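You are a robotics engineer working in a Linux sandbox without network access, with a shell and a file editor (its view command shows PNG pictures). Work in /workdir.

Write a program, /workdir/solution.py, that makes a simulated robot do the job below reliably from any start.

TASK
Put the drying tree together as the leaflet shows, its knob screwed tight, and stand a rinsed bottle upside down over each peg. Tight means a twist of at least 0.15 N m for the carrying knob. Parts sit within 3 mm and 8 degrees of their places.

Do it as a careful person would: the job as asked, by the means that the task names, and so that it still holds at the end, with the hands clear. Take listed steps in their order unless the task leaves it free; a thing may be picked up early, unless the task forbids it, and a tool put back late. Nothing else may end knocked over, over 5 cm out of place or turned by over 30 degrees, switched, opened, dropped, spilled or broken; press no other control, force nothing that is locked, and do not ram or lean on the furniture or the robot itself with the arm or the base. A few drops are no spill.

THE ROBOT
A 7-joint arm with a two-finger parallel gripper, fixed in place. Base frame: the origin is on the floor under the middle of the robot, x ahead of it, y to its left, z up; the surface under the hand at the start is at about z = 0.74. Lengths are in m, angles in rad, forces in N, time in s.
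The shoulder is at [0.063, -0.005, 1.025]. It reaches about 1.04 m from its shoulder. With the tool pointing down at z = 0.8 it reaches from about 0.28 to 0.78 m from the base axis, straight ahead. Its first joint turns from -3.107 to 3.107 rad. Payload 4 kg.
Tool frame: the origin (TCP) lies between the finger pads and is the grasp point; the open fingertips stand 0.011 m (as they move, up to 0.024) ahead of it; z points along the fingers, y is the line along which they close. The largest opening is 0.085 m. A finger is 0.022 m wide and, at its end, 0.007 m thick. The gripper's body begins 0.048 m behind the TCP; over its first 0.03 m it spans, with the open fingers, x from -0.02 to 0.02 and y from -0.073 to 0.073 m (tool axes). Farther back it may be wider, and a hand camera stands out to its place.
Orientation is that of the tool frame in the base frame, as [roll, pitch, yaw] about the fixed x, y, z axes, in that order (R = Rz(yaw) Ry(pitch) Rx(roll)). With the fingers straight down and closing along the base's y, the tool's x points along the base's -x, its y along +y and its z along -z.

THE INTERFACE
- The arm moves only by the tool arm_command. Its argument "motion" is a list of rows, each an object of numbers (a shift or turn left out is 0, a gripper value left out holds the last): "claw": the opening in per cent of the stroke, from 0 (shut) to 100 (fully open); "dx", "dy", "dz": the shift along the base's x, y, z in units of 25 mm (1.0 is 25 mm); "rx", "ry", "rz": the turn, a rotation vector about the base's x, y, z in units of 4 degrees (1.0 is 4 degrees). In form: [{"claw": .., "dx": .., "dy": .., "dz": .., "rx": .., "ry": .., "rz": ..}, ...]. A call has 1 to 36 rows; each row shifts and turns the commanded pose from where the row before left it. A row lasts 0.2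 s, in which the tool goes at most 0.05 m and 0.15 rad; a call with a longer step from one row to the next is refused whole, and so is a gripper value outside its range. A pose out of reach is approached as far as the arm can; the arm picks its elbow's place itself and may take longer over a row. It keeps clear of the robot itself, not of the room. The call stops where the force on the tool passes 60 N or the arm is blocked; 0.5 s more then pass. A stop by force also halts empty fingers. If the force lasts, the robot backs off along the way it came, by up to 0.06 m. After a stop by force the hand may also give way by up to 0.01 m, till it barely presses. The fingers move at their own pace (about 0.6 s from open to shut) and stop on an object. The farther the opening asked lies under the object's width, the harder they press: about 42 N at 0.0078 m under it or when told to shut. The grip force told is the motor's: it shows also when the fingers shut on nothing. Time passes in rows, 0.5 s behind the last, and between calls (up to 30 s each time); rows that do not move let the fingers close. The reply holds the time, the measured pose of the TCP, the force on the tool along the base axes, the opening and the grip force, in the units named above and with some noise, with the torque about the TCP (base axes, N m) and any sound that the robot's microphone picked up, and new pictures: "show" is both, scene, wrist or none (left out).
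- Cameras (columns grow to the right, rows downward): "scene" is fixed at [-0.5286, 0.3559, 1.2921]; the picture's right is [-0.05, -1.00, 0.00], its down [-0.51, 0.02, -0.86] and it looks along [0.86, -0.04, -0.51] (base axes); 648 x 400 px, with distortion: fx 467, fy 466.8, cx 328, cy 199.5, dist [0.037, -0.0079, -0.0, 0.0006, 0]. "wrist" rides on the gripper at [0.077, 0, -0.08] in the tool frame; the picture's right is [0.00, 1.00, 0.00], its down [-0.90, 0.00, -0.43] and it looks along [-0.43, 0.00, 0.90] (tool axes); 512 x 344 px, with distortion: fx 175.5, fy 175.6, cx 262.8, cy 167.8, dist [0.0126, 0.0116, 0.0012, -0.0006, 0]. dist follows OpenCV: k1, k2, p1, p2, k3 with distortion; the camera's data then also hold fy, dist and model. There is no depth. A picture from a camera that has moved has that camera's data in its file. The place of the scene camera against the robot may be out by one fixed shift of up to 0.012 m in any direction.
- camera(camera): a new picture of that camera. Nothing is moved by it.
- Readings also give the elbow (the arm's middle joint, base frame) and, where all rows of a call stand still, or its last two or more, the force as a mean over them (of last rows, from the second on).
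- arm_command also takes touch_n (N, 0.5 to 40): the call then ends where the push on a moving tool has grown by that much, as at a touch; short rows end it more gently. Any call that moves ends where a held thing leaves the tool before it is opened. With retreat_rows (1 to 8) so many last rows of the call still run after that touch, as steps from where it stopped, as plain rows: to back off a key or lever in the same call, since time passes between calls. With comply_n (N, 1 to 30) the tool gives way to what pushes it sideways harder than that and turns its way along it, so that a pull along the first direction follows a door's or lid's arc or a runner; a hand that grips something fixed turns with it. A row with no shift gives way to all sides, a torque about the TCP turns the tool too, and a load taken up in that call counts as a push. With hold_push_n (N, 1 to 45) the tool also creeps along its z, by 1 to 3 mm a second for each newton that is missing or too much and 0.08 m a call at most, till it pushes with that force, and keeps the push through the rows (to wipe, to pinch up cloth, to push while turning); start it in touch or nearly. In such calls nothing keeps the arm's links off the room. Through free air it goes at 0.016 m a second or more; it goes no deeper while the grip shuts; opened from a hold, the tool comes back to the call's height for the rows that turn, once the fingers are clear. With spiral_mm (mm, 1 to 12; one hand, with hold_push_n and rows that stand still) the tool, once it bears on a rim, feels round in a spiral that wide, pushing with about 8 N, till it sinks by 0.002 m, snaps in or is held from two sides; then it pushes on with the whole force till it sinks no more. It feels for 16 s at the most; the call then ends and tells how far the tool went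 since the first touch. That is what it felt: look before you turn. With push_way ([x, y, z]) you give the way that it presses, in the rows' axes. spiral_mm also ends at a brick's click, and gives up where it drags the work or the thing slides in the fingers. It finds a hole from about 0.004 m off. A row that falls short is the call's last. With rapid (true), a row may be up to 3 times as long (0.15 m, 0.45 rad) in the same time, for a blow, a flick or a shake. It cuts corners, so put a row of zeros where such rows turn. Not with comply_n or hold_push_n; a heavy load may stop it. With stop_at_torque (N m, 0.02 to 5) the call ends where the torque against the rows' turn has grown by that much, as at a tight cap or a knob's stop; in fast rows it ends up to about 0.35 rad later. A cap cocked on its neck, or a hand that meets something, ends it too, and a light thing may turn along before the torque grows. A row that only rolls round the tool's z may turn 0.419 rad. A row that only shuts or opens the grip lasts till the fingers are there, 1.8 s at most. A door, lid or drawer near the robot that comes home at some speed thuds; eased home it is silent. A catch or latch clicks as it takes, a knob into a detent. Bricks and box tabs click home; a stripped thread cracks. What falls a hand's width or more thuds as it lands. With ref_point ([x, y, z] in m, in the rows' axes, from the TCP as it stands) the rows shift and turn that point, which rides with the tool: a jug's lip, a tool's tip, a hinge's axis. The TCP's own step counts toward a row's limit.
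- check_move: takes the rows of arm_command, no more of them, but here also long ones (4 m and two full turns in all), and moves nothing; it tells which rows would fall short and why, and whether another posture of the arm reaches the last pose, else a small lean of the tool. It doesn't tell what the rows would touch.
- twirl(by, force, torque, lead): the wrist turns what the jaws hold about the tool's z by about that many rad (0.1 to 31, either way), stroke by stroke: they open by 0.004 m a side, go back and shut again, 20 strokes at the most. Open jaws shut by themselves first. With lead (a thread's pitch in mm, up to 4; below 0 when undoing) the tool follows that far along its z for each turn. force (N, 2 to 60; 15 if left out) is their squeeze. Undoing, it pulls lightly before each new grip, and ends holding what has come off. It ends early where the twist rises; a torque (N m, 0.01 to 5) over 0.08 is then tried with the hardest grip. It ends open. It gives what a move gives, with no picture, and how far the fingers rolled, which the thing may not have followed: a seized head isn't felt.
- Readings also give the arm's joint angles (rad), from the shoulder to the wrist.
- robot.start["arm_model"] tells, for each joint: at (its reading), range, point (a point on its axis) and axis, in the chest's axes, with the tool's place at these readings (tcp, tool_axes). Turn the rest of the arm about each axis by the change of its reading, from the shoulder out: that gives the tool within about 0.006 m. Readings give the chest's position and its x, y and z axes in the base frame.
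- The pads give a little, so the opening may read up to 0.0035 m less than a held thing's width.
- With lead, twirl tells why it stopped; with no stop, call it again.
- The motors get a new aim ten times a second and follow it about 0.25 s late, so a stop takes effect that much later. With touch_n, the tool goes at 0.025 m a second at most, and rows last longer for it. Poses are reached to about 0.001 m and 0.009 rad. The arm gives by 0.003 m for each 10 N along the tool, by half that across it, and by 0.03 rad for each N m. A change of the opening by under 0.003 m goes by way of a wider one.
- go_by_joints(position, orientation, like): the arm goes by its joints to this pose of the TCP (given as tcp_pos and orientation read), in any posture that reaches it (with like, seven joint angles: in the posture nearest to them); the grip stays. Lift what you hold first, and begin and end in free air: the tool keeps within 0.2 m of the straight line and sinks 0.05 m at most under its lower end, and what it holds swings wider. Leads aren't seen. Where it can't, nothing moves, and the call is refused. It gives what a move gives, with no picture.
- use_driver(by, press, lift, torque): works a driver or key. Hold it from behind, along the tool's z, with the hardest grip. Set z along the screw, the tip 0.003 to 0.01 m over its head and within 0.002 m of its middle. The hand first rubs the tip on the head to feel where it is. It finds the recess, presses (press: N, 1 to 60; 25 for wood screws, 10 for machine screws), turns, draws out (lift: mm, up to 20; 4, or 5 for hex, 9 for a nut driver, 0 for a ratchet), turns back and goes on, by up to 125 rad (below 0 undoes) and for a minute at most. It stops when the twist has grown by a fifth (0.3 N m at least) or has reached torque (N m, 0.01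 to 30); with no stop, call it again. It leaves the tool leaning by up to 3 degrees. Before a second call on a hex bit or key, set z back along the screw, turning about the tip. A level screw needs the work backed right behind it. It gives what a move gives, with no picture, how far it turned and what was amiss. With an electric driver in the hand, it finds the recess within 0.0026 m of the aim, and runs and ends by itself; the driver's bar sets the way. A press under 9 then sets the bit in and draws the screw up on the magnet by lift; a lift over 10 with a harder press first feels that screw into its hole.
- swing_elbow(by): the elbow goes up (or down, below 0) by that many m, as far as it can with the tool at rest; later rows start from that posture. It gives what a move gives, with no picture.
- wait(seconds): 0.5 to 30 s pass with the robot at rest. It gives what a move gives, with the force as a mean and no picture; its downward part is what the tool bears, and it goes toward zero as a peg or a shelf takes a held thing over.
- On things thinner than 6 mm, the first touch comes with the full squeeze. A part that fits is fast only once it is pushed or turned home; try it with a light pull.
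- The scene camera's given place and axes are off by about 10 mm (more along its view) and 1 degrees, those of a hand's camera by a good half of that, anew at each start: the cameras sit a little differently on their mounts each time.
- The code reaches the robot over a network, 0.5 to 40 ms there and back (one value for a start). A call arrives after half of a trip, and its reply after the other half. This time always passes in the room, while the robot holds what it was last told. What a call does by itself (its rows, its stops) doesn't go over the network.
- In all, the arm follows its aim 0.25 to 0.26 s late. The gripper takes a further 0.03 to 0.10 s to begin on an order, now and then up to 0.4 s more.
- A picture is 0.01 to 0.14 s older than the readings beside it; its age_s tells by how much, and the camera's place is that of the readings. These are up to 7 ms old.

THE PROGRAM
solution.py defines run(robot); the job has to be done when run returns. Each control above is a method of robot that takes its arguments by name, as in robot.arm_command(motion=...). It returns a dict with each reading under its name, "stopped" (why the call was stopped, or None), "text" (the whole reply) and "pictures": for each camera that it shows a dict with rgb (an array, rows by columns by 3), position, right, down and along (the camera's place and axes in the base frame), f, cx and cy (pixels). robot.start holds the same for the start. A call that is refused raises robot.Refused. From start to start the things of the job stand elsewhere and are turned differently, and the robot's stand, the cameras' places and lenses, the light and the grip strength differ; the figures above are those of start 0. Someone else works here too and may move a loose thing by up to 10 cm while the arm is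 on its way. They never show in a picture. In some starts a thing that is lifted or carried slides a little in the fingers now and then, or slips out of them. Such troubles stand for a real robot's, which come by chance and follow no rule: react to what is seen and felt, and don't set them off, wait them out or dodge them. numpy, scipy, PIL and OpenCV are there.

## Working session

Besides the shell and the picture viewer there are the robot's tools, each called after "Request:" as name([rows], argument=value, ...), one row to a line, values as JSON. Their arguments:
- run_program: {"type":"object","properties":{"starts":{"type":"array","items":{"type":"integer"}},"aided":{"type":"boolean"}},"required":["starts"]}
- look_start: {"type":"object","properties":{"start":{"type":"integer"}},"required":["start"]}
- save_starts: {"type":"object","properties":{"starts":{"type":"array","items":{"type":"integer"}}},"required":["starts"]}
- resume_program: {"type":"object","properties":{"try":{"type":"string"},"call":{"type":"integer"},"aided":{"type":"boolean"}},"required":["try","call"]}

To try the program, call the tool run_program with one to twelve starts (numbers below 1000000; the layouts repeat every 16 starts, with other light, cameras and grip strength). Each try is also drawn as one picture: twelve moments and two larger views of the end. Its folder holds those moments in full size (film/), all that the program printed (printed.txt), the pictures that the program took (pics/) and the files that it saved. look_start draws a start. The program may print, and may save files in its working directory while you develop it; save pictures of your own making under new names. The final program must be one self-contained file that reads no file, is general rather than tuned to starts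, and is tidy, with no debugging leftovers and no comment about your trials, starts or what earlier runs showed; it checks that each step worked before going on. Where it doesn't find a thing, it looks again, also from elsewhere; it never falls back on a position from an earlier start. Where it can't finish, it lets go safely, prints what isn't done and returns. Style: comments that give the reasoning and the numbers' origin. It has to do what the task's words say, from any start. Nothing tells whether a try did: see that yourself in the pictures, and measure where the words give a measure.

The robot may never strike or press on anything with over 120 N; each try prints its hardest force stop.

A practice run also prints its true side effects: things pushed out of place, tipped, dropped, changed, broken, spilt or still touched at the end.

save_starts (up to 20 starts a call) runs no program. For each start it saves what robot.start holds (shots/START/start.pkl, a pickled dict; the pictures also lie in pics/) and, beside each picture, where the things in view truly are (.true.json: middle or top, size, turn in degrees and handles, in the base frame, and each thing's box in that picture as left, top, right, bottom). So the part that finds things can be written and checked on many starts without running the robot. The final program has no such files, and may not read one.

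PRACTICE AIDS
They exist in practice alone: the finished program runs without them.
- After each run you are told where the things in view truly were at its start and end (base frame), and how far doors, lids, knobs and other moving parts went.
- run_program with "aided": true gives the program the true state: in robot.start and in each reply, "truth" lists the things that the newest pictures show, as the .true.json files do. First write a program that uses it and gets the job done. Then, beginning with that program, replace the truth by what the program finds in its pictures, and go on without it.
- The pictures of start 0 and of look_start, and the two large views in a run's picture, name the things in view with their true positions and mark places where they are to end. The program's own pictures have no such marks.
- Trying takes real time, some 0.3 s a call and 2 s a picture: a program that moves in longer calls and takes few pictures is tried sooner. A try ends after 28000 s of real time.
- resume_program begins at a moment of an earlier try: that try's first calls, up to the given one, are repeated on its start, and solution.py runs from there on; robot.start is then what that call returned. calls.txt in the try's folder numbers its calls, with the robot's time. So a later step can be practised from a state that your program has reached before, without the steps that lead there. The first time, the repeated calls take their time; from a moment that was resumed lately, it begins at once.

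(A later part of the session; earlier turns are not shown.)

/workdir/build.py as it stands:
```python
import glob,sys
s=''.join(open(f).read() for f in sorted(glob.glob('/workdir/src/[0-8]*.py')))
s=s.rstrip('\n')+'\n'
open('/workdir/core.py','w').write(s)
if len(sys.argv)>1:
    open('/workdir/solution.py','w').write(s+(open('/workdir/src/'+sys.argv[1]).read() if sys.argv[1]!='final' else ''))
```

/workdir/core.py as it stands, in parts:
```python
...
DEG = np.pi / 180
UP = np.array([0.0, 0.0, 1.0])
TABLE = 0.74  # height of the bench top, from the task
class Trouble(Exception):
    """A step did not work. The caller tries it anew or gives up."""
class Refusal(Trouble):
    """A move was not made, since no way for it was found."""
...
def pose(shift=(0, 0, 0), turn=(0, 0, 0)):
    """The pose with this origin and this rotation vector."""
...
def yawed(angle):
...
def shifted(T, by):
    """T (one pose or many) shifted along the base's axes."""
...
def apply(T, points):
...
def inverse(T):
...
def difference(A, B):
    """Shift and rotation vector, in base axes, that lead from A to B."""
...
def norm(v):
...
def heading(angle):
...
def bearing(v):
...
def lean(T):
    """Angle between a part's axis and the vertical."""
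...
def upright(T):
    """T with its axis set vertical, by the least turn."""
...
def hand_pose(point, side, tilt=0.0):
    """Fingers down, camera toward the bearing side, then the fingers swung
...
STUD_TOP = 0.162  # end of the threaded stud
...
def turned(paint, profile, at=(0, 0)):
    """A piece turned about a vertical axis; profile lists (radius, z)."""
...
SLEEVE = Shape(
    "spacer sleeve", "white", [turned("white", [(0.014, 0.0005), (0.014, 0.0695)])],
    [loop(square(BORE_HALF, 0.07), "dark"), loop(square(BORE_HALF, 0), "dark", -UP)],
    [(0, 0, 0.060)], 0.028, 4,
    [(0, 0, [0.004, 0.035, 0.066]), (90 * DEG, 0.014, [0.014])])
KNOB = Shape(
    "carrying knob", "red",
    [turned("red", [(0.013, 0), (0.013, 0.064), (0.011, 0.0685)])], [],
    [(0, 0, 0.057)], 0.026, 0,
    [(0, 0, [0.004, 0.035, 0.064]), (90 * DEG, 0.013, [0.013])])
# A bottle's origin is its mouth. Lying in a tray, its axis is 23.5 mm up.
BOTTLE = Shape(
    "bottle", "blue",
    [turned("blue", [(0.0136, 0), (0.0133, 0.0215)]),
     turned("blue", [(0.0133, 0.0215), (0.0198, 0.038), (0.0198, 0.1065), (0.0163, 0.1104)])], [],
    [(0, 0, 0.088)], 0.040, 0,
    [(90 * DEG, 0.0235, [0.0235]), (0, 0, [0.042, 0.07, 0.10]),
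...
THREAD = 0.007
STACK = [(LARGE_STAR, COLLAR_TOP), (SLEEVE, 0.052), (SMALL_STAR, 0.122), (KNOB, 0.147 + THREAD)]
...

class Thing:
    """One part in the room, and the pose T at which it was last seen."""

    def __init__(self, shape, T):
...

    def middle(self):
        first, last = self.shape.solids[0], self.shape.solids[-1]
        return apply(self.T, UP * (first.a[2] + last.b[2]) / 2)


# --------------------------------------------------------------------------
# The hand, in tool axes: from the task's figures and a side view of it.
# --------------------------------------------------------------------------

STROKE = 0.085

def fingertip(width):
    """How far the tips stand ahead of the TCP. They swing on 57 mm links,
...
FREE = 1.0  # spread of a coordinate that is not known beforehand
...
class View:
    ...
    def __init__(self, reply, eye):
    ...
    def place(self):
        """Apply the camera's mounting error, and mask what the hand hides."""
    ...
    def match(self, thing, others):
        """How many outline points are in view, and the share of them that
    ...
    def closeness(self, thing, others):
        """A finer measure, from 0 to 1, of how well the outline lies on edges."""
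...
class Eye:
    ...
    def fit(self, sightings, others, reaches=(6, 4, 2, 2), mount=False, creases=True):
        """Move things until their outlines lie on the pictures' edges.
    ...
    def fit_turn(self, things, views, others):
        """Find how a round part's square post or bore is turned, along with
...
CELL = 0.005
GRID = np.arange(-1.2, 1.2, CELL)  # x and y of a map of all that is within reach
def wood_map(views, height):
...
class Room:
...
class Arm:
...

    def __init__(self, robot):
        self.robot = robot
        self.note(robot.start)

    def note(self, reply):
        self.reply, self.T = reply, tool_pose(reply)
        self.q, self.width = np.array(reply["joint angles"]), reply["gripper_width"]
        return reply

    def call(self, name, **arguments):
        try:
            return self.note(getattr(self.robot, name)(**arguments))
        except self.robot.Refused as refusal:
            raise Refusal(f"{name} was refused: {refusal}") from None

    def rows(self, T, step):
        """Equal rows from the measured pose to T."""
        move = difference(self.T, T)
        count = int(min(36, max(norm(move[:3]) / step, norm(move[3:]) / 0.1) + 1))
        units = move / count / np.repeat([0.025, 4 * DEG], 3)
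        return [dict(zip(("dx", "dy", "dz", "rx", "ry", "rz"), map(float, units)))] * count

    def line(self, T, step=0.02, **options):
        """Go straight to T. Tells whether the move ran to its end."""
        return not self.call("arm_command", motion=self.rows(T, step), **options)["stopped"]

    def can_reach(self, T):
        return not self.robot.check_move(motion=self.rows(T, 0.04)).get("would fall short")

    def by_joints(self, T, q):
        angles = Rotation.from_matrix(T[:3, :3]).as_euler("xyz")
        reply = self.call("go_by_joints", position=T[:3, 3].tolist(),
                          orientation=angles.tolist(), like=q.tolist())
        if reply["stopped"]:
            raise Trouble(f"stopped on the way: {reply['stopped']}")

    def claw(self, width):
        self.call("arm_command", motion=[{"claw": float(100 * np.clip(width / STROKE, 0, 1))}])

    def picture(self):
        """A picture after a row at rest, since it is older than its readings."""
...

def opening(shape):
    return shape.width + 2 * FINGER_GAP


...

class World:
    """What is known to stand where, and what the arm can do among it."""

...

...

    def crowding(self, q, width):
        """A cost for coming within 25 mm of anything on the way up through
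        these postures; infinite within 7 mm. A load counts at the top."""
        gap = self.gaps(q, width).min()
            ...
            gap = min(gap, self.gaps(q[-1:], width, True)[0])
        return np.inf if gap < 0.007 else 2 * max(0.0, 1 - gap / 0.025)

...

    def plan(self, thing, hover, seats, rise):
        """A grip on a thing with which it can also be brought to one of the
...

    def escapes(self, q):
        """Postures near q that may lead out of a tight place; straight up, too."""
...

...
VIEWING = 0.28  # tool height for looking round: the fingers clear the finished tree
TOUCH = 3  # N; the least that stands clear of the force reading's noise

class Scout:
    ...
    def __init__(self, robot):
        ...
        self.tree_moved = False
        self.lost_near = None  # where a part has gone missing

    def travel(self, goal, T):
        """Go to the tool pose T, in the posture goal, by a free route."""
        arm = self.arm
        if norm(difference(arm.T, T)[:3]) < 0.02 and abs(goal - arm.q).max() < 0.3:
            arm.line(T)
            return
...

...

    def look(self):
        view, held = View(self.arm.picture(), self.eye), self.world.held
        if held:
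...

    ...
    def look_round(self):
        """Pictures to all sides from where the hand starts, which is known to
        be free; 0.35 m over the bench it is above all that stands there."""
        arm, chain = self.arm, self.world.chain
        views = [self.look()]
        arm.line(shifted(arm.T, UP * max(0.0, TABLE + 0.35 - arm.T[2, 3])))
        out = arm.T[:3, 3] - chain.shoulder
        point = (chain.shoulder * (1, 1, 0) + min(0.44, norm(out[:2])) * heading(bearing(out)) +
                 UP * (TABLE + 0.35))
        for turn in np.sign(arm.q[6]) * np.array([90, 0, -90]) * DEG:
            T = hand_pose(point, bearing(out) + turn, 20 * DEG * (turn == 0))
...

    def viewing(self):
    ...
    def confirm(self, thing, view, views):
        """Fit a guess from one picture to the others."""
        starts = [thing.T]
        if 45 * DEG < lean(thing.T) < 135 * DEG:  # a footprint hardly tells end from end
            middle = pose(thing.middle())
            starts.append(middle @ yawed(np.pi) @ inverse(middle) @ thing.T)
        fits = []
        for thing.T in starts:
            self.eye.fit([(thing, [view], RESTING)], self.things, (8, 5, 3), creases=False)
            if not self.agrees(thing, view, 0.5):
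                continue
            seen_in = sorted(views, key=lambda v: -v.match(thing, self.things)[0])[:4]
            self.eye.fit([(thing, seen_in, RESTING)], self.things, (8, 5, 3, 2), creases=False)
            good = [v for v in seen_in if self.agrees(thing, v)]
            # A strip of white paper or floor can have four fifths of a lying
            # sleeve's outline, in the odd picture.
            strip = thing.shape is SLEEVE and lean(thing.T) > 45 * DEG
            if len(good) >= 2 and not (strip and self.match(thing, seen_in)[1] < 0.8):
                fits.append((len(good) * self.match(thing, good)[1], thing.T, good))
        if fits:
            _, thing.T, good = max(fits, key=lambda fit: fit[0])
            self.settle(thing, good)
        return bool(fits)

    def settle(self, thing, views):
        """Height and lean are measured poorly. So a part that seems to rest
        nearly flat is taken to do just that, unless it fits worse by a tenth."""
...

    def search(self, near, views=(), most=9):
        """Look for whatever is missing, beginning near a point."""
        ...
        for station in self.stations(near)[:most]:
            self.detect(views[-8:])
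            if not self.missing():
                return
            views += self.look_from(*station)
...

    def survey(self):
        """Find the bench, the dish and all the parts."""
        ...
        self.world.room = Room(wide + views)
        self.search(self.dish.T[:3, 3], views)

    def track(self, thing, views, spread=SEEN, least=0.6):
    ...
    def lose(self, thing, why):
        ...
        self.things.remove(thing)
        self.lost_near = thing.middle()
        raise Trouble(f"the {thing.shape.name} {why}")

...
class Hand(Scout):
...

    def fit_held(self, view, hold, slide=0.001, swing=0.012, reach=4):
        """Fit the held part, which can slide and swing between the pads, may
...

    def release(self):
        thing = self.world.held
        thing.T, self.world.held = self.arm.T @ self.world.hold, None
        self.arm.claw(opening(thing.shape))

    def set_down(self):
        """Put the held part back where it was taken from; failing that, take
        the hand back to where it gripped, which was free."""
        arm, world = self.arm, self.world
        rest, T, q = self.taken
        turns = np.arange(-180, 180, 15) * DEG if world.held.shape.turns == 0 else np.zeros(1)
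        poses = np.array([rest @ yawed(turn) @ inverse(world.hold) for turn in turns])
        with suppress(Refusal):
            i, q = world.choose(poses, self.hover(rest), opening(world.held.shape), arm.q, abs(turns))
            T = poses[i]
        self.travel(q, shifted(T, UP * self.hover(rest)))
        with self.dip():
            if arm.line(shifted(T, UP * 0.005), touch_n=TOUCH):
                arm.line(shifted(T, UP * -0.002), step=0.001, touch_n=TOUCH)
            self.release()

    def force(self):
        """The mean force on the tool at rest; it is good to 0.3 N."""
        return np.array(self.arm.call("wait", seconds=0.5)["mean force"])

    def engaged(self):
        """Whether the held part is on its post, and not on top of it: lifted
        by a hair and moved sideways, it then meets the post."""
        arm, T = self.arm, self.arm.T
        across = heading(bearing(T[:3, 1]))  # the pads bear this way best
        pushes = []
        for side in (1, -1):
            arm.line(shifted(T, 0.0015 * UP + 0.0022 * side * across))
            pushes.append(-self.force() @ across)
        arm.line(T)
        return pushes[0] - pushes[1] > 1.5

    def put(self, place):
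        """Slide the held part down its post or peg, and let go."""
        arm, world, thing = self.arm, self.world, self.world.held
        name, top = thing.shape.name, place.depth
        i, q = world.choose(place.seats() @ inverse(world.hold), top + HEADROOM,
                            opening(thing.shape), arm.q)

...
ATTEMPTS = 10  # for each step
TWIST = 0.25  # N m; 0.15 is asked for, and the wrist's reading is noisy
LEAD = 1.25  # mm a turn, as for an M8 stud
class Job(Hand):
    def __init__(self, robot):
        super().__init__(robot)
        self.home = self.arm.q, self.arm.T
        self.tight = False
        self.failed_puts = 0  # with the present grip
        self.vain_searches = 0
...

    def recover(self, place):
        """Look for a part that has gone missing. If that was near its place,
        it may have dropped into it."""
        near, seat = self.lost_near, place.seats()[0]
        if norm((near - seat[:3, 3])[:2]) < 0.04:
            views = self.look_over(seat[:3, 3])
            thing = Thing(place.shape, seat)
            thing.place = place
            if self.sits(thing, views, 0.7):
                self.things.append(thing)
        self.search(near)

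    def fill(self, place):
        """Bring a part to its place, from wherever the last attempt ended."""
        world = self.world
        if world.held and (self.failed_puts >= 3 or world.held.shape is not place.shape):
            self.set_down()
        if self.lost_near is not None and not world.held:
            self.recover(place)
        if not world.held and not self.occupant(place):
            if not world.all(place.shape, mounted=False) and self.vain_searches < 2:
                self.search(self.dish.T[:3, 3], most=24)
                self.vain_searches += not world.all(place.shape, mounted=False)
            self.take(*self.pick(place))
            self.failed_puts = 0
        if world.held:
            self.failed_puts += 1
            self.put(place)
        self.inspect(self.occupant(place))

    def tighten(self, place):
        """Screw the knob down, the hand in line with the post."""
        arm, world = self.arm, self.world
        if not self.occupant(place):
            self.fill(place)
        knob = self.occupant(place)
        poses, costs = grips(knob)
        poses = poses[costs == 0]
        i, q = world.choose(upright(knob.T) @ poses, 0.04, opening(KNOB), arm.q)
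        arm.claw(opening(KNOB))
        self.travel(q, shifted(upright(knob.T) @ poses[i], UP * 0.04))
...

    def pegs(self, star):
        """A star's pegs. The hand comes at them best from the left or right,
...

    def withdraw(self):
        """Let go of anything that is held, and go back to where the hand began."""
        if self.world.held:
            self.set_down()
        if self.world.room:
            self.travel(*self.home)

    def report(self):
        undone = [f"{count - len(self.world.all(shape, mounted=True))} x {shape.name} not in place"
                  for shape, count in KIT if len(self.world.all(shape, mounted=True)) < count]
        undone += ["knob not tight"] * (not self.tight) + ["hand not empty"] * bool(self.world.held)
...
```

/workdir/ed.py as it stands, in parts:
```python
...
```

```bash
cd /workdir && pkill -f t13.py; cat mc/o2.txt | wc -l; cat > e2.py <<'EOF'
from ed import *
# ---- shapes
sub(H,'''    def middle(self):
        first, last = self.shape.solids[0], self.shape.solids[-1]
        return apply(self.T, UP * (first.a[2] + last.b[2]) / 2)
''','''    def middle(self):
        return apply(self.T, UP * length(self.shape) / 2)

    def lies(self):
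        return 45 * DEG < lean(self.T) < 135 * DEG

    def reversed(self):
        """Its pose if its two ends had been mistaken for each other."""
        return self.T @ pose(UP * length(self.shape), (np.pi, 0, 0))
''')
sub(H,'''class Thing:
''','''def length(shape):
    return shape.solids[0].a[2] + shape.solids[-1].b[2]


class Thing:
''')
sub(H,"# A bottle's origin is its mouth. Lying in a tray, its axis is 23.5 mm up.\n","# A bottle's origin is its mouth. Lying in a tray, its axis is 23.5 mm up.\nNECK = 0.027\n")
# ---- room
s=open(R).read().rstrip('\n')
open(R,'w').write(s+'''

    def bare_spots(self, views):
        """Places on the bench where a bottle could lie any way round, with
        60 mm of bare wood on all sides."""
        bare = np.uint8(wood_map(views, 0)[0] > 0.6)
        free = cv2.distanceTransform(bare, cv2.DIST_L2, 5) * CELL
        spots = []
        for row, col in sorted(np.argwhere(free > 0.06), key=lambda cell: -free[tuple(cell)]):
            spot = np.array([GRID[col], GRID[row], TABLE])
            if self.on_bench(spot, 0.08) and all(norm(spot - other) > 0.08 for other in spots):
                spots.append(spot)
        return spots
''')
# ---- plan
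between(P,"def opening(shape):","class World:",'''# The tool's pose in a part's axes (or many such poses), the part's width
# there, and the room that is left for each finger when it is open.
Grip = namedtuple("Grip", "pose width gap")


def opening(grip):
    return grip.width + 2 * grip.gap


def grip_pose(point, width, side, slant, twist, depth):
    """Slanted from a part's axis toward a side, and twisted about the fingers.
    Coming along the axis, their tips go 12 mm past the point; coming across
    it, a corner of each (they are 22 mm wide) goes depth past the axis."""
    across = 45 * DEG < slant < 135 * DEG
    past = (depth - 0.011 * abs(np.cos(slant))) / np.sin(slant) if across else 0.012
    return hand_pose(point, side, slant) @ pose(UP * (past - fingertip(width)), UP * twist)


def grips(thing):
    """The grips by which a part can be put into the tree, and their costs."""
    shape = thing.shape
    if thing.lies():
        # The fingers come from above, slanted toward the end that goes down,
        # so that the hand need not lie level to stand the part up.
        down = bearing(-thing.T[2, :3])
        ways = [(down + roll * DEG, slant * DEG, abs(roll) / 40 + (slant - 55) / 60)
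                for roll in (0, -15, 15) for slant in (55, 62, 70, 80, 90)]
    else:
        # A knob that is held askew has to be taken anew before it is turned.
        ways = [(side * DEG, slant * DEG, slant / 40 + 0.5 * (slant > 0 and shape is KNOB))
                for side in range(0, 360, 15) for slant in (0, 10, 20, 30)]
    poses, costs = [], []
    for point, (side, slant, cost), twist in itertools.product(shape.grips, ways, (0, np.pi)):
        # 8 mm under a bottle's axis, the tips are still over a tray's 14 mm rim.
        T = grip_pose(point, shape.width, side, slant, twist, 0.008)
        if np.dot(T[:2, 0], point[:2]) <= 0:  # a star's hub is on the camera's side
            poses.append(T)
            # From behind a bottle the camera sees little of how it sits.
            costs.append(cost + 1.5 * (thing.lies() and T[2, 0] > 0))
    return Grip(np.array(poses), shape.width, FINGER_GAP), np.array(costs)


def makeshift_grips(thing):
    """Kinds of grips, with their costs, that only get a fallen part out of a
    tight place. It may have rolled against something, so that no finger fits
    beside it: then a bottle is taken by its neck, and the others end to end."""
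    shape, ends = thing.shape, UP * length(thing.shape)
    if shape is BOTTLE:
        kinds = [(np.outer((0.5, 0.7, 0.9), ends), shape.width, 0.004, 0),
                 ([UP * 0.006], NECK, 0.0035, 0)]
    elif shape.paint == "green":
        kinds = [(shape.grips, shape.width, 0.004, 0)]
    else:
        kinds = [(np.outer((0.2, 0.5, 0.8), ends), shape.width, 0.005, 0),
                 ([ends / 2], ends[2], 0.007, 90)]
    for points, width, gap, twist in kinds:
        ways = itertools.product(points, range(0, 360, 15), [90] if twist else range(0, 181, 15),
                                 (twist, twist + 180))
        poses = np.array([grip_pose(point, width, *np.multiply(angles, DEG), 0.005)
                          for point, *angles in ways])
        slants = np.arccos(np.clip(-(thing.T @ poses)[:, 2, 2], -1, 1)) / DEG
        if slants.min() < 50:
            yield Grip(poses[slants < 50], width, gap), slants[slants < 50] / 40


''')
sub(P,'''    def crowding(self, q, width):
        """A cost for coming within 25 mm of anything on the way up through
        these postures; infinite within 7 mm. A load counts at the top."""''','''    def crowding(self, q, width, least=0.007):
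        """A cost for coming within 25 mm of anything on the way up through
        these postures; infinite within least. A load counts at the top."""''')
sub(P,"return np.inf if gap < 0.007 else","return np.inf if gap < least else")
between(P,"    def plan(self","    def escapes(self",'''    def plan(self, thing, grip, costs, hover, seats, rise):
        """The best of these grips with which a thing can also be brought to
        one of the seats, and the posture over it."""
        width = opening(grip)
        # A makeshift grip may all but brush what lies beside the part.
        least = 0.007 if grip.gap == FINGER_GAP else 0.002
        puts = seats[None] @ grip.pose[:, None]
        for swing, put_swing in itertools.product(SWINGS, SWINGS):
            q_take, take = self.columns(thing.T @ grip.pose, hover, swing)
            # Pairs of a grip and a seat; fingers that point upward are of no use.
            which, seat = np.nonzero((take[:, None] < np.inf) & (puts[..., 2, 2] < 0.1))
            if len(which) == 0:
                continue
            q_put, put = self.columns(puts[which, seat], rise, put_swing)
            cost = (take + costs)[which] + put
            cost += 0.1 * np.nan_to_num(abs(q_put[:, -1] - q_take[which, -1]).max(1))
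            crowded, best = {}, (np.inf,)
            for pair in np.argsort(cost):
                i = which[pair]
                if cost[pair] >= best[0]:
                    break
                if i not in crowded:
                    crowded[i] = self.crowding(q_take[i], width, least)
                if cost[pair] + crowded[i] < best[0]:
                    best = min(best, (cost[pair] + crowded[i] + self.crowding(q_put[pair], width), i))
            if len(best) > 1:
                return grip._replace(pose=grip.pose[best[1]]), q_take[best[1], -1]
        raise Refusal(f"no way to grip the {thing.shape.name}")

''')
# ---- scout
sub(S,'''        self.lost_near = None  # where a part has gone missing
''','''        self.unsure_near = None  # where things may no longer be as they were seen
        self.overviews = []  # the latest pictures of wide stretches of the bench
''')
sub(S,'''    def look(self):
''','''    def rise(self, height):
        """Straight up to this height over the bench, if the tool is lower."""
        arm = self.arm
        if arm.T[2, 3] < TABLE + height:
            arm.line(shifted(arm.T, UP * (TABLE + height - arm.T[2, 3])), step=0.014)

    def look(self):
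''')
sub(S,"        arm.line(shifted(arm.T, UP * max(0.0, TABLE + 0.35 - arm.T[2, 3])))\n","        self.rise(CLEAR)\n")
sub(S,'''        point = (chain.shoulder * (1, 1, 0) + min(0.44, norm(out[:2])) * heading(bearing(out)) +
                 UP * (TABLE + 0.35))
''','''        point = chain.shoulder + min(0.44, norm(out[:2])) * heading(bearing(out))
        point[2] = TABLE + CLEAR
''')
sub(S,'''        """Pictures to all sides from where the hand starts, which is known to
        be free; 0.35 m over the bench it is above all that stands there."""''','''        """Pictures to all sides from where the hand starts, which is known to
        be free."""''')
sub(S,"TOUCH = 3 ","CLEAR = 0.35  # a tool height above all that stands on the bench\nTOUCH = 3 ")
sub(S,'''        arm = self.arm
        arm.line(shifted(arm.T, UP * max(0.0, TABLE + self.viewing() - arm.T[2, 3])), touch_n=TOUCH)
''','''        self.rise(self.viewing())
''')
between(S,"        starts = [thing.T]\n","    def settle(self",'''        fits = []
        # A footprint hardly tells end from end.
        for thing.T in [thing.T, thing.reversed()] if thing.lies() else [thing.T]:
            self.eye.fit([(thing, [view], RESTING)], self.things, (8, 5, 3), creases=False)
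            if not self.agrees(thing, view, 0.5):
                continue
            seen_in = sorted(views, key=lambda v: -v.match(thing, self.things)[0])[:4]
            self.eye.fit([(thing, seen_in, RESTING)], self.things, (8, 5, 3, 2), creases=False)
            good = [v for v in seen_in if self.agrees(thing, v)]
            # A strip of white paper or floor can have four fifths of a lying
            # sleeve's outline, in the odd picture.
            strip = thing.shape is SLEEVE and thing.lies()
            if len(good) >= 2 and not (strip and self.match(thing, seen_in)[1] < 0.8):
                fits.append((sum(v.closeness(thing, self.things) for v in good), thing.T, good))
        if fits:
            _, thing.T, good = max(fits, key=lambda fit: fit[0])
            self.settle(thing, good)
        return bool(fits)

''')
between(S,"    def search(self","    def survey(self",'''    def review(self, views):
        """Strike off the loose parts that these pictures should show and do
        not. If they have only been nudged, they are found again at once."""
        for thing in [thing for thing in self.things if thing not in self.tree()]:
            counts, shares = np.transpose([view.match(thing, self.things) for view in views])
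            if np.sum(counts >= 30) >= 2 and shares[counts >= 30].max() < 0.65:
                self.things.remove(thing)

    def search(self, near, views=(), most=9):
        """Look near a point, and farther for as long as a part is missing."""
        views, self.unsure_near = list(views), None
        for station in self.stations(near)[:most]:
            fresh = self.look_from(*station) if len(views) < 3 or self.missing() else []
            views += fresh
            if fresh and len(views) >= 3:
                self.review(views[-3:])
                self.detect(views[-8:])
        self.overviews = (self.overviews + views)[-16:]

''')
sub(S,"        self.search(self.dish.T[:3, 3], views)\n","        self.detect(views[-8:])\n        self.search(self.dish.T[:3, 3], views)\n")
sub(S,"        self.lost_near = thing.middle()\n","        self.unsure_near = thing.middle()\n")
# ---- job
between(J,"    def __init__(self, robot):\n        super().__init__(robot)\n        # The held","    def fit_held(self",'''    def __init__(self, robot):
        super().__init__(robot)
        self.grip = None
        # The held part's pose in tool axes, as gripped or after the last slide;
        # the pose that fitted the picture best then, and how well.
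        self.first_hold = self.seeming_hold = self.first_score = None
        self.taken = None  # how it lay, and the tool's pose and posture there

    @contextmanager
    def dip(self):
        """Whatever happens down there, the hand comes straight up again."""
        top = self.arm.T[2, 3]
        try:
            yield
        finally:
            self.rise(top - TABLE)

    def hover(self, T):
        """How far a part with this pose has to be lifted: off the post, if need be."""
        on_post = norm((T - self.dish.T)[:2, 3]) < 0.02
        return max(HOVER, on_post * (TABLE + STUD_TOP + 0.02 - T[2, 3]))

    def pick(self, place):
        """A loose part for this place, with a grip and the posture over it; or
        none. One that is in the way there goes first; then far ones, while the
        tree leaves the most ways open."""
        world = self.world
        loose = sorted(world.all(place.shape, mounted=False), key=lambda thing: (
            place.distance(thing) > 0.07,
            world.doubt * world.dice.random() - norm(thing.middle() - world.chain.shoulder)))
        for thing in loose:
            # The turn of a sleeve's bore shows only when it stands.
            if not (thing.shape is SLEEVE and thing.lies()):
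                with suppress(Refusal):
                    return thing, *world.plan(thing, *grips(thing), self.hover(thing.T),
                                              place.seats(), place.depth + HEADROOM)
        return None

    def take(self, thing, grip, q):
        """Grip a loose part and lift it."""
        arm, world, shape = self.arm, self.world, thing.shape
        planned, hover = thing.T, UP * self.hover(thing.T)
        arm.claw(opening(grip))
        self.travel(q, shifted(planned @ grip.pose, hover))
        view = self.look()
        if not self.track(thing, [view]):
            self.lose(thing, "is no longer where it was")
        self.settle(thing, [view])
        change = difference(planned, thing.T)
        if norm(change[:3]) > 0.01 or norm(change[3:]) > 8 * DEG:
            self.unsure_near = thing.middle()
            raise Trouble(f"the {shape.name} has moved")
        T = thing.T @ grip.pose
        if shape is SLEEVE and not thing.lies():
            self.eye.fit_turn([thing], [view], self.things)
        if not arm.can_reach(T):
            raise Trouble(f"the arm cannot reach the {shape.name} that way")
        arm.line(shifted(T, hover))
        with self.dip():
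            # A touch in the last 3 mm is a tip on the tray, and does no harm.
            if not arm.line(T, touch_n=TOUCH) and arm.T[2, 3] > T[2, 3] + 0.003:
                self.unsure_near = thing.middle()
                raise Trouble(f"the hand touched something on its way to the {shape.name}")
            arm.claw(0)
            if abs(arm.width - grip.width) > 0.005:
                arm.claw(opening(grip))
                self.unsure_near = thing.middle()
                raise Trouble(f"the fingers did not close on the {shape.name}")
            # Closing pads centre the part and set its axis square to them.
            hold = inverse(arm.T) @ thing.T
            point, axis = apply(inverse(arm.T), T[:3, 3]), hold[:3, 2]
            hold = pose(point * (1, 0, 1), np.cross(axis, axis * (1, 0, 1))) @ shifted(hold, -point)
            world.held, world.hold, self.first_hold = thing, hold, hold
            self.grip, self.taken = grip, (arm.T @ hold, T, q)
            self.first_score, self.seeming_hold = self.fit_held(self.look(), hold, 0.004, 0.07, 8)
        self.check_grip()

    def check_grip(self):
        """See that the part is still between the fingers. The opening may read
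        up to 3.5 mm under its width."""
        arm, world, thing = self.arm, self.world, self.world.held
        if thing and (arm.reply["stopped"] or arm.width < self.grip.width - 0.004):
            arm.claw(0)
            if arm.width < 0.003:
                thing.T, world.held = arm.T @ world.hold, None
                self.rise(0.15)  # clear of it, however it has landed
                self.lose(thing, "slipped out of the fingers")

''')
between(J,"    def release(self):","    def force(self):",'''    def release(self):
        thing = self.world.held
        thing.T, self.world.held = self.arm.T @ self.world.hold, None
        self.arm.claw(opening(self.grip))

    def set_down(self, seats=None):
        """Put the held part down in one of these poses, or as it lay before;
        failing that, take the hand back to where it gripped, which was free."""
        arm, world = self.arm, self.world
        rest, T, q = self.taken
        if seats is None:
            turns = range(0, 360, 15) if world.held.shape.turns == 0 else [0]
            seats = np.array([rest @ yawed(turn * DEG) for turn in turns])
        poses, hover = seats @ inverse(world.hold), self.hover(rest)
        with suppress(Refusal):
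            i, q = world.choose(poses, hover, opening(self.grip), arm.q, 1 + poses[:, 2, 2])
            T = poses[i]
        self.travel(q, shifted(T, UP * hover))
        with self.dip():
            if arm.line(shifted(T, UP * 0.005), touch_n=TOUCH):
                arm.line(shifted(T, UP * -0.005), step=0.001, touch_n=TOUCH)
            self.check_grip()
            self.release()

    def spare_seats(self, thing):
        """Sets of poses on bare spots of the bench from which a part can be
        taken in the usual way, or will be a step nearer to that."""
        shape, world = thing.shape, self.world
        spots = [spot for spot in world.room.bare_spots(self.overviews)
                 if 0.35 < norm((spot - world.chain.shoulder)[:2]) < 0.75 and
                 all(norm((spot - other.middle())[:2]) > 0.09 for other in self.things)]
        spots.sort(key=lambda spot: norm(spot - thing.middle()) + world.doubt * world.dice.random())
        standing = [np.eye(4)] + [Thing(shape, np.eye(4)).reversed()] * (shape is SLEEVE)
        lying = [pose(UP * height, (0, tilt, 0)) @ pose(-UP * length(shape) / 2, UP * roll * DEG)
                 for tilt, height, _ in shape.rests if tilt == 90 * DEG for roll in range(0, 360, 60)]
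        for rests in [lying] if shape.turns == 0 else [standing, lying]:
            if rests and spots:
                yield np.array([pose(spot, UP * turn * DEG) @ rest for spot in spots[:4]
                                for turn in range(0, 360, 30) for rest in rests])

    def shift(self, shape):
        """No such part can be put into the tree from where it is: move one to
        a bare spot first."""
        world = self.world
        for thing in sorted(world.all(shape, mounted=False), key=lambda _: world.dice.random()):
            for seats, (grip, costs) in itertools.product(self.spare_seats(thing),
                                                          makeshift_grips(thing)):
                try:
                    grip, q = world.plan(thing, grip, costs, self.hover(thing.T), seats, HOVER)
                except Refusal:
                    continue
                self.take(thing, grip, q)
                self.set_down(seats)
                if lean(thing.T) > 135 * DEG and shape is SLEEVE:  # its ends are alike
                    thing.T = thing.reversed()
                return
        raise Trouble(f"no {shape.name} that can be gripped was found")

''')
sub(J,'''top + HEADROOM,
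                            opening(thing.shape), arm.q)''','''top + HEADROOM,
                            opening(self.grip), arm.q)''')
between(J,"    def recover(self","    def pegs(self",'''    def recover(self, place):
        """Find out how things lie after a mishap. A part that went missing
        near its place may have dropped into it."""
        near, seat = self.unsure_near, place.seats()[0]
        if place.shape in self.missing() and norm((near - seat[:3, 3])[:2]) < 0.04:
            views = self.look_over(seat[:3, 3])
            thing = Thing(place.shape, seat)
            thing.place = place
            if not self.occupant(place) and self.sits(thing, views, 0.7):
                self.things.append(thing)
        self.search(near)

    def fetch(self, place):
        """Get a part for this place into the hand."""
        world, shape = self.world, place.shape
        if not world.all(shape, mounted=False) and self.vain_searches < 2:
            self.search(self.dish.T[:3, 3], most=24)
            self.vain_searches += not world.all(shape, mounted=False)
        for _ in range(3):  # a sleeve may have to be freed first and stood up then
            choice = self.pick(place)
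            if choice:
                self.failed_puts = 0
                return self.take(*choice)
            self.failed_puts = PUTS  # a makeshift grip is not for the tree
            self.shift(shape)
        raise Trouble(f"the {shape.name} cannot be brought to its place")

    def fill(self, place):
        """Bring a part to its place, from wherever the last attempt ended."""
        world, thing = self.world, self.world.held
        if thing and (self.failed_puts >= PUTS or thing.shape is not place.shape):
            self.set_down()
            if thing.shape is KNOB and thing.lies():  # its ends look much alike
                thing.T = thing.reversed()
        if self.unsure_near is not None and not world.held:
            self.recover(place)
        if not world.held and not self.occupant(place):
            self.fetch(place)
        if world.held:
            self.failed_puts += 1
            self.put(place)
        self.inspect(self.occupant(place))

    def tighten(self, place):
        """Screw the knob down, the hand in line with the post."""
        arm, world = self.arm, self.world
        if not self.occupant(place):
            self.fill(place)
        knob = self.occupant(place)
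        grip, costs = grips(knob)
        poses = upright(knob.T) @ grip.pose[costs == 0]
        i, q = world.choose(poses, 0.04, opening(grip), arm.q)
        arm.claw(opening(grip))
        self.travel(q, shifted(poses[i], UP * 0.04))
        self.see_knob(knob)
        T = shifted(poses[i], (self.dish.T - poses[i])[:3, 3] * (1, 1, 0))
        with self.dip():
            arm.line(shifted(T, UP * 0.025))
            if not arm.line(T, touch_n=TOUCH):
                raise Trouble("the hand touched something on its way to the knob")
            if self.knob_jammed:  # back to the start of the thread
                arm.call("twirl", by=-7, force=20, lead=-LEAD)
            # The thread takes 38 rad, and a call gives some 15.
            for _ in range(5):
                stopped = arm.call("twirl", by=31, force=20, torque=TWIST, lead=LEAD)["stopped"]
                if stopped:
                    break
            knob.T = shifted(knob.T, UP * (arm.T[2, 3] - T[2, 3]))
            arm.claw(opening(grip))
        # From above its height is known to some 2 mm. One that has jammed
        # stops within a turn, 6 mm high.
        proud = self.see_knob(knob)
        firm = "rose to the torque" in (stopped or "")
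        self.tight, self.knob_jammed = firm and proud < 0.004, firm and proud >= 0.004
        if not self.tight:
            raise Trouble(f"the knob stands {1000 * proud:.0f} mm high; turning ended so: {stopped}")

    def see_knob(self, knob):
        """See that the knob is on its stud, and how far it has yet to go down."""
        view = self.look()
        self.see_tree(view)
        if not self.track(knob, [view], (0.0005, 0.0005, 0.005, 0.008, 0.008, FREE), 0.4):
            self.judge(knob)
        home = STACK[-1][1] - THREAD
        knob.place.point[2] = np.clip(knob.T[2, 3] - TABLE, home, home + THREAD)
        return knob.T[2, 3] - TABLE - home

''')
sub(J,"TWIST = 0.25","PUTS = 3  # with one grip\nTWIST = 0.25")
sub(J,'''        self.home = self.arm.q, self.arm.T
        self.tight = False
''','''        self.home = self.arm.T
        self.tight = self.knob_jammed = False
''')
between(J,"    def withdraw(self):","    def report(self):",'''    def withdraw(self):
        """Let go of anything that is held, and go back to over where the hand began."""
        if self.world.held:
            self.set_down()
        self.rise(VIEWING)
        if self.world.room:
            self.look_from(self.home[:3, 3] * (1, 1, 0) + UP * (TABLE + CLEAR),
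                           bearing(self.home[:3, 0]))

''')
EOF
python3 e2.py && python3 build.py && python3 -c "import core" && grep -n "lost_near\|opening(" src/[0-8]*.py | grep -v "opening(grip)\|opening(self.grip)"
```

```text
25
```

```bash
cd /workdir && ls && wc -l src/*.py && cat build.py && cat src/x_dev.py
```

```text
P.pkl
build.py
core.py
core_mc.py
dv.py
e1.py
e2.py
ed.py
g.py
h1.py
h10.py
h11.py
h12.py
h2.py
h3.py
h4.py
h5.py
h6.py
h7.py
h8.py
h9.py
ident.py
iktest.py
lg.py
m.py
mc
mont.py
o0.txt
o1.txt
pics
runs
shots
sl.py
solution.py
src
src_v1
src_v2
src_v3
start0
t1.py
t10.py
t11.py
t12.py
t13.py
t14.py
t15.py
t16.py
t2.py
t3.py
t4.py
t5.py
t6.py
t7.py
t8.py
t9.py
v
xlib.py
   100 src/10_base.py
   202 src/20_shapes.py
   330 src/30_eye.py
   100 src/40_room.py
   114 src/50_arm.py
   229 src/60_plan.py
   323 src/70_scout.py
   514 src/80_job.py
    28 src/x1.py
    61 src/x_dev.py
    21 src/x_drop1.py
    82 src/x_tmp.py
  2104 total
import glob,sys
s=''.join(open(f).read() for f in sorted(glob.glob('/workdir/src/[0-8]*.py')))
s=s.rstrip('\n')+'\n'
open('/workdir/core.py','w').write(s)
if len(sys.argv)>1:
    open('/workdir/solution.py','w').write(s+(open('/workdir/src/'+sys.argv[1]).read() if sys.argv[1]!='final' else ''))

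# ---------------- development only ----------------
import pickle as _pk, time as _tm, builtins as _b, os as _os, traceback as _tb
np.set_printoptions(precision=1,suppress=True,linewidth=200)
_LOG=open('log.txt','w'); _S={'n':0,'t0':_tm.time(),'truth':[],'job':None,'aim':None}
_NAMES={'drip dish':DISH,'large peg star':LARGE_STAR,'small peg star':SMALL_STAR,'spacer sleeve':SLEEVE,'carrying knob':KNOB,'rinsed bottle':BOTTLE}
_MID={'drip dish':.081,'large peg star':.031,'small peg star':.031,'spacer sleeve':.035,'carrying knob':.034,'bottle':.0554}
def _log(*a): _b.print(*a,file=_LOG,flush=True)
def print(*a): _log('PRINT',*a); _b.print('[%d]'%_S['n'],*a)
_KEYS={'stopped','text','clock','tcp_pos','orientation','wrist_force','wrist_torque','gripper_width','grasp_force','joint angles','elbow','chest position','chest axes','pictures','truth',"joints allow a turn about the tool's z of",'mean force'}
_call=Arm.call
def _c(self,name,**k):
    T0=self.T; _S['n']+=1; aim,_S['aim']=_S['aim'],None
    try: r=_call(self,name,**k)
    except Trouble as e: _log('  %d'%_S['n'],'REFUSED',name,e,np.round(self.q,2).tolist(),'->',np.round(k.get('like',0),2).tolist()); raise
    if 'truth' in r: _S['truth']=r['truth']
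    m=k.get('motion',[{}])
    if 'show' in k: _pk.dump({a:b for a,b in r.items() if a!='pictures'}|{'pictures':{'wrist':r['pictures']['wrist']|{'rgb':cv2.imencode('.png',r['pictures']['wrist']['rgb'])[1]}}},open('r_%03d.pkl'%_S['n'],'wb'))
    _log('  %d'%_S['n'],'%.0fs'%r['clock'],name[:5],'claw%.0f'%m[0]['claw'] if 'claw' in m[0] else '','pic' if 'show' in k else '','touch' if 'touch_n' in k else '','d',difference(T0,self.T)[:3]*1e3,
         *(['res',difference(aim,self.T)*[1e3,1e3,1e3,57,57,57]] if aim is not None else []),*(['q',np.round(self.q,2).tolist()] if name[0]=='g' else []),'z%.1f'%((self.T[2,3]-TABLE)*1e3),'F',r.get('mean force',r['wrist_force']),'w%.1f'%(r['gripper_width']*1e3),(r['stopped'] or '')[:110],*[f'{a}:{str(r[a])[:120]}' for a in r if a not in _KEYS])
    return r
Arm.call=_c
def _err(t):
    c=apply(t.T,UP*_MID[t.shape.name]); L=[u for u in _S['truth'] if _NAMES.get(u['name']) is t.shape]
    if not L: return t.shape.name[:6]+' -'
    u=min(L,key=lambda u:norm(c-u['centre']))
    return '%s %s lean %.1f/%s%s'%(t.shape.name[:6],(c-u['centre'])*1e3,lean(t.T)/DEG,u['tilt'],' yaw %.1f'%(wrapped(bearing(t.T[:3,0])-u['yaw']*DEG,np.pi/2)/DEG) if t.shape.turns else '')
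def _wrap(cls,name,after=None,before=None):
    f=getattr(cls,name,None)
    if f is None: return
    def g(self,*a,**k):
        if before: before(self,*a,**k)
        try: return f(self,*a,**k)
        finally:
            if after:
                try: after(self,*a,**k)
                except Exception: _log(_tb.format_exc())
    setattr(cls,name,g)
def _state(self,tag):
    _pk.dump(dict(n=_S['n'],mount=self.eye.mount,gains=self.eye.gains,things=[(t.shape.name,t.T,t.place is not None,t is self.world.held) for t in self.things],hold=self.world.hold,first=self.first_hold,seeming=self.seeming_hold,score=self.first_score,room=self.world.room.__dict__ if tag!='held' else None,q=self.arm.q),open('st_%03d_%s.pkl'%(_S['n'],tag),'wb'))
def _off(t): return ('off',(t.middle()-Thing(t.shape,t.place.seats()[0]).middle())*1e3) if t.place else ()
def _a_track(self,t,V,*a,**k): _log('  TRACK',_err(t),*['%d/%.2f'%v.match(t,self.things) for v in V],*_off(t)); _state(self,'track')
def _b_held(self,v): _S['hold']=self.world.hold; _S['first']=self.first_hold; _state(self,'held')
def _a_held(self,v):
    t=self.world.held
    if t: _log('  HELD',_err(t),'%d/%.2f'%v.match(t,self.things),'cl %.2f/%.2f'%(v.closeness(t,self.things),self.first_score),'change',difference(_S['hold'],self.world.hold)*[1e3,1e3,1e3,57,57,57],'SLID' if self.first_hold is not _S['first'] else '')
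def _a_tree(self,v): _log('  TREE',*[_err(t)+' %d/%.2f'%v.match(t,self.things) for t in self.tree() if t.shape.paint in('green','grey')])
_wrap(Arm,'line',None,lambda s,T,*a,**k:_S.update(aim=T))
_wrap(Arm,'can_reach',None,lambda s,T:_S.update(n=_S['n']+1))
_wrap(Job,'track',_a_track); _wrap(Job,'settle',lambda s,t,V:len(V)==1 and _log('  SETTLE',_err(t),'%d/%.2f'%s.match(t,V))); _wrap(Job,'see_held',_a_held,_b_held); _wrap(Job,'see_tree',_a_tree)
_wrap(Job,'survey',lambda s:_log('SURVEY missing',[m.name for m in s.missing()],difference(np.eye(4),s.eye.mount)*1e3))
_wrap(Job,'search',lambda s,*a,**k:(_log('SEARCH missing',[m.name for m in s.missing()]),_state(s,'search')))
_wrap(Job,'find_dish',lambda s,*a,**k:_log('DISH',_err(s.dish) if s.dish else None))
_wrap(Job,'pick',None,lambda s,*a:_state(s,'pick'))
_wrap(Job,'take',None,lambda s,t,*a:_log('TAKE',t.shape.name,t.middle()*1e3,'lean %.0f'%(lean(t.T)/DEG),'real %.0fs'%(_tm.time()-_S['t0'])))
_wrap(Job,'put',None,lambda s,p:_log('PUT at',p.point*1e3,'slant %.0f camz %.2f'%(180-lean(s.world.hold)/DEG,s.world.hold[0,2])))
_wrap(Job,'take',lambda s,*a:s.world.held and _log('  SEEMING',difference(s.first_hold,s.seeming_hold)*[1e3,1e3,1e3,57,57,57],'%.2f'%s.first_score))
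_wrap(Job,'set_down',None,lambda s:_log('SET DOWN'))
_wrap(Job,'tighten',None,lambda s,*a:_log('TIGHTEN'))
_wrap(Job,'finish',None,lambda s,*a:_log('FINISH'))
_wrap(Job,'report',None,lambda s,*a:_b.print('real %.0fs, sim %.0fs, %d calls'%(_tm.time()-_S['t0'],s.arm.reply['clock'],_S['n'])))
```

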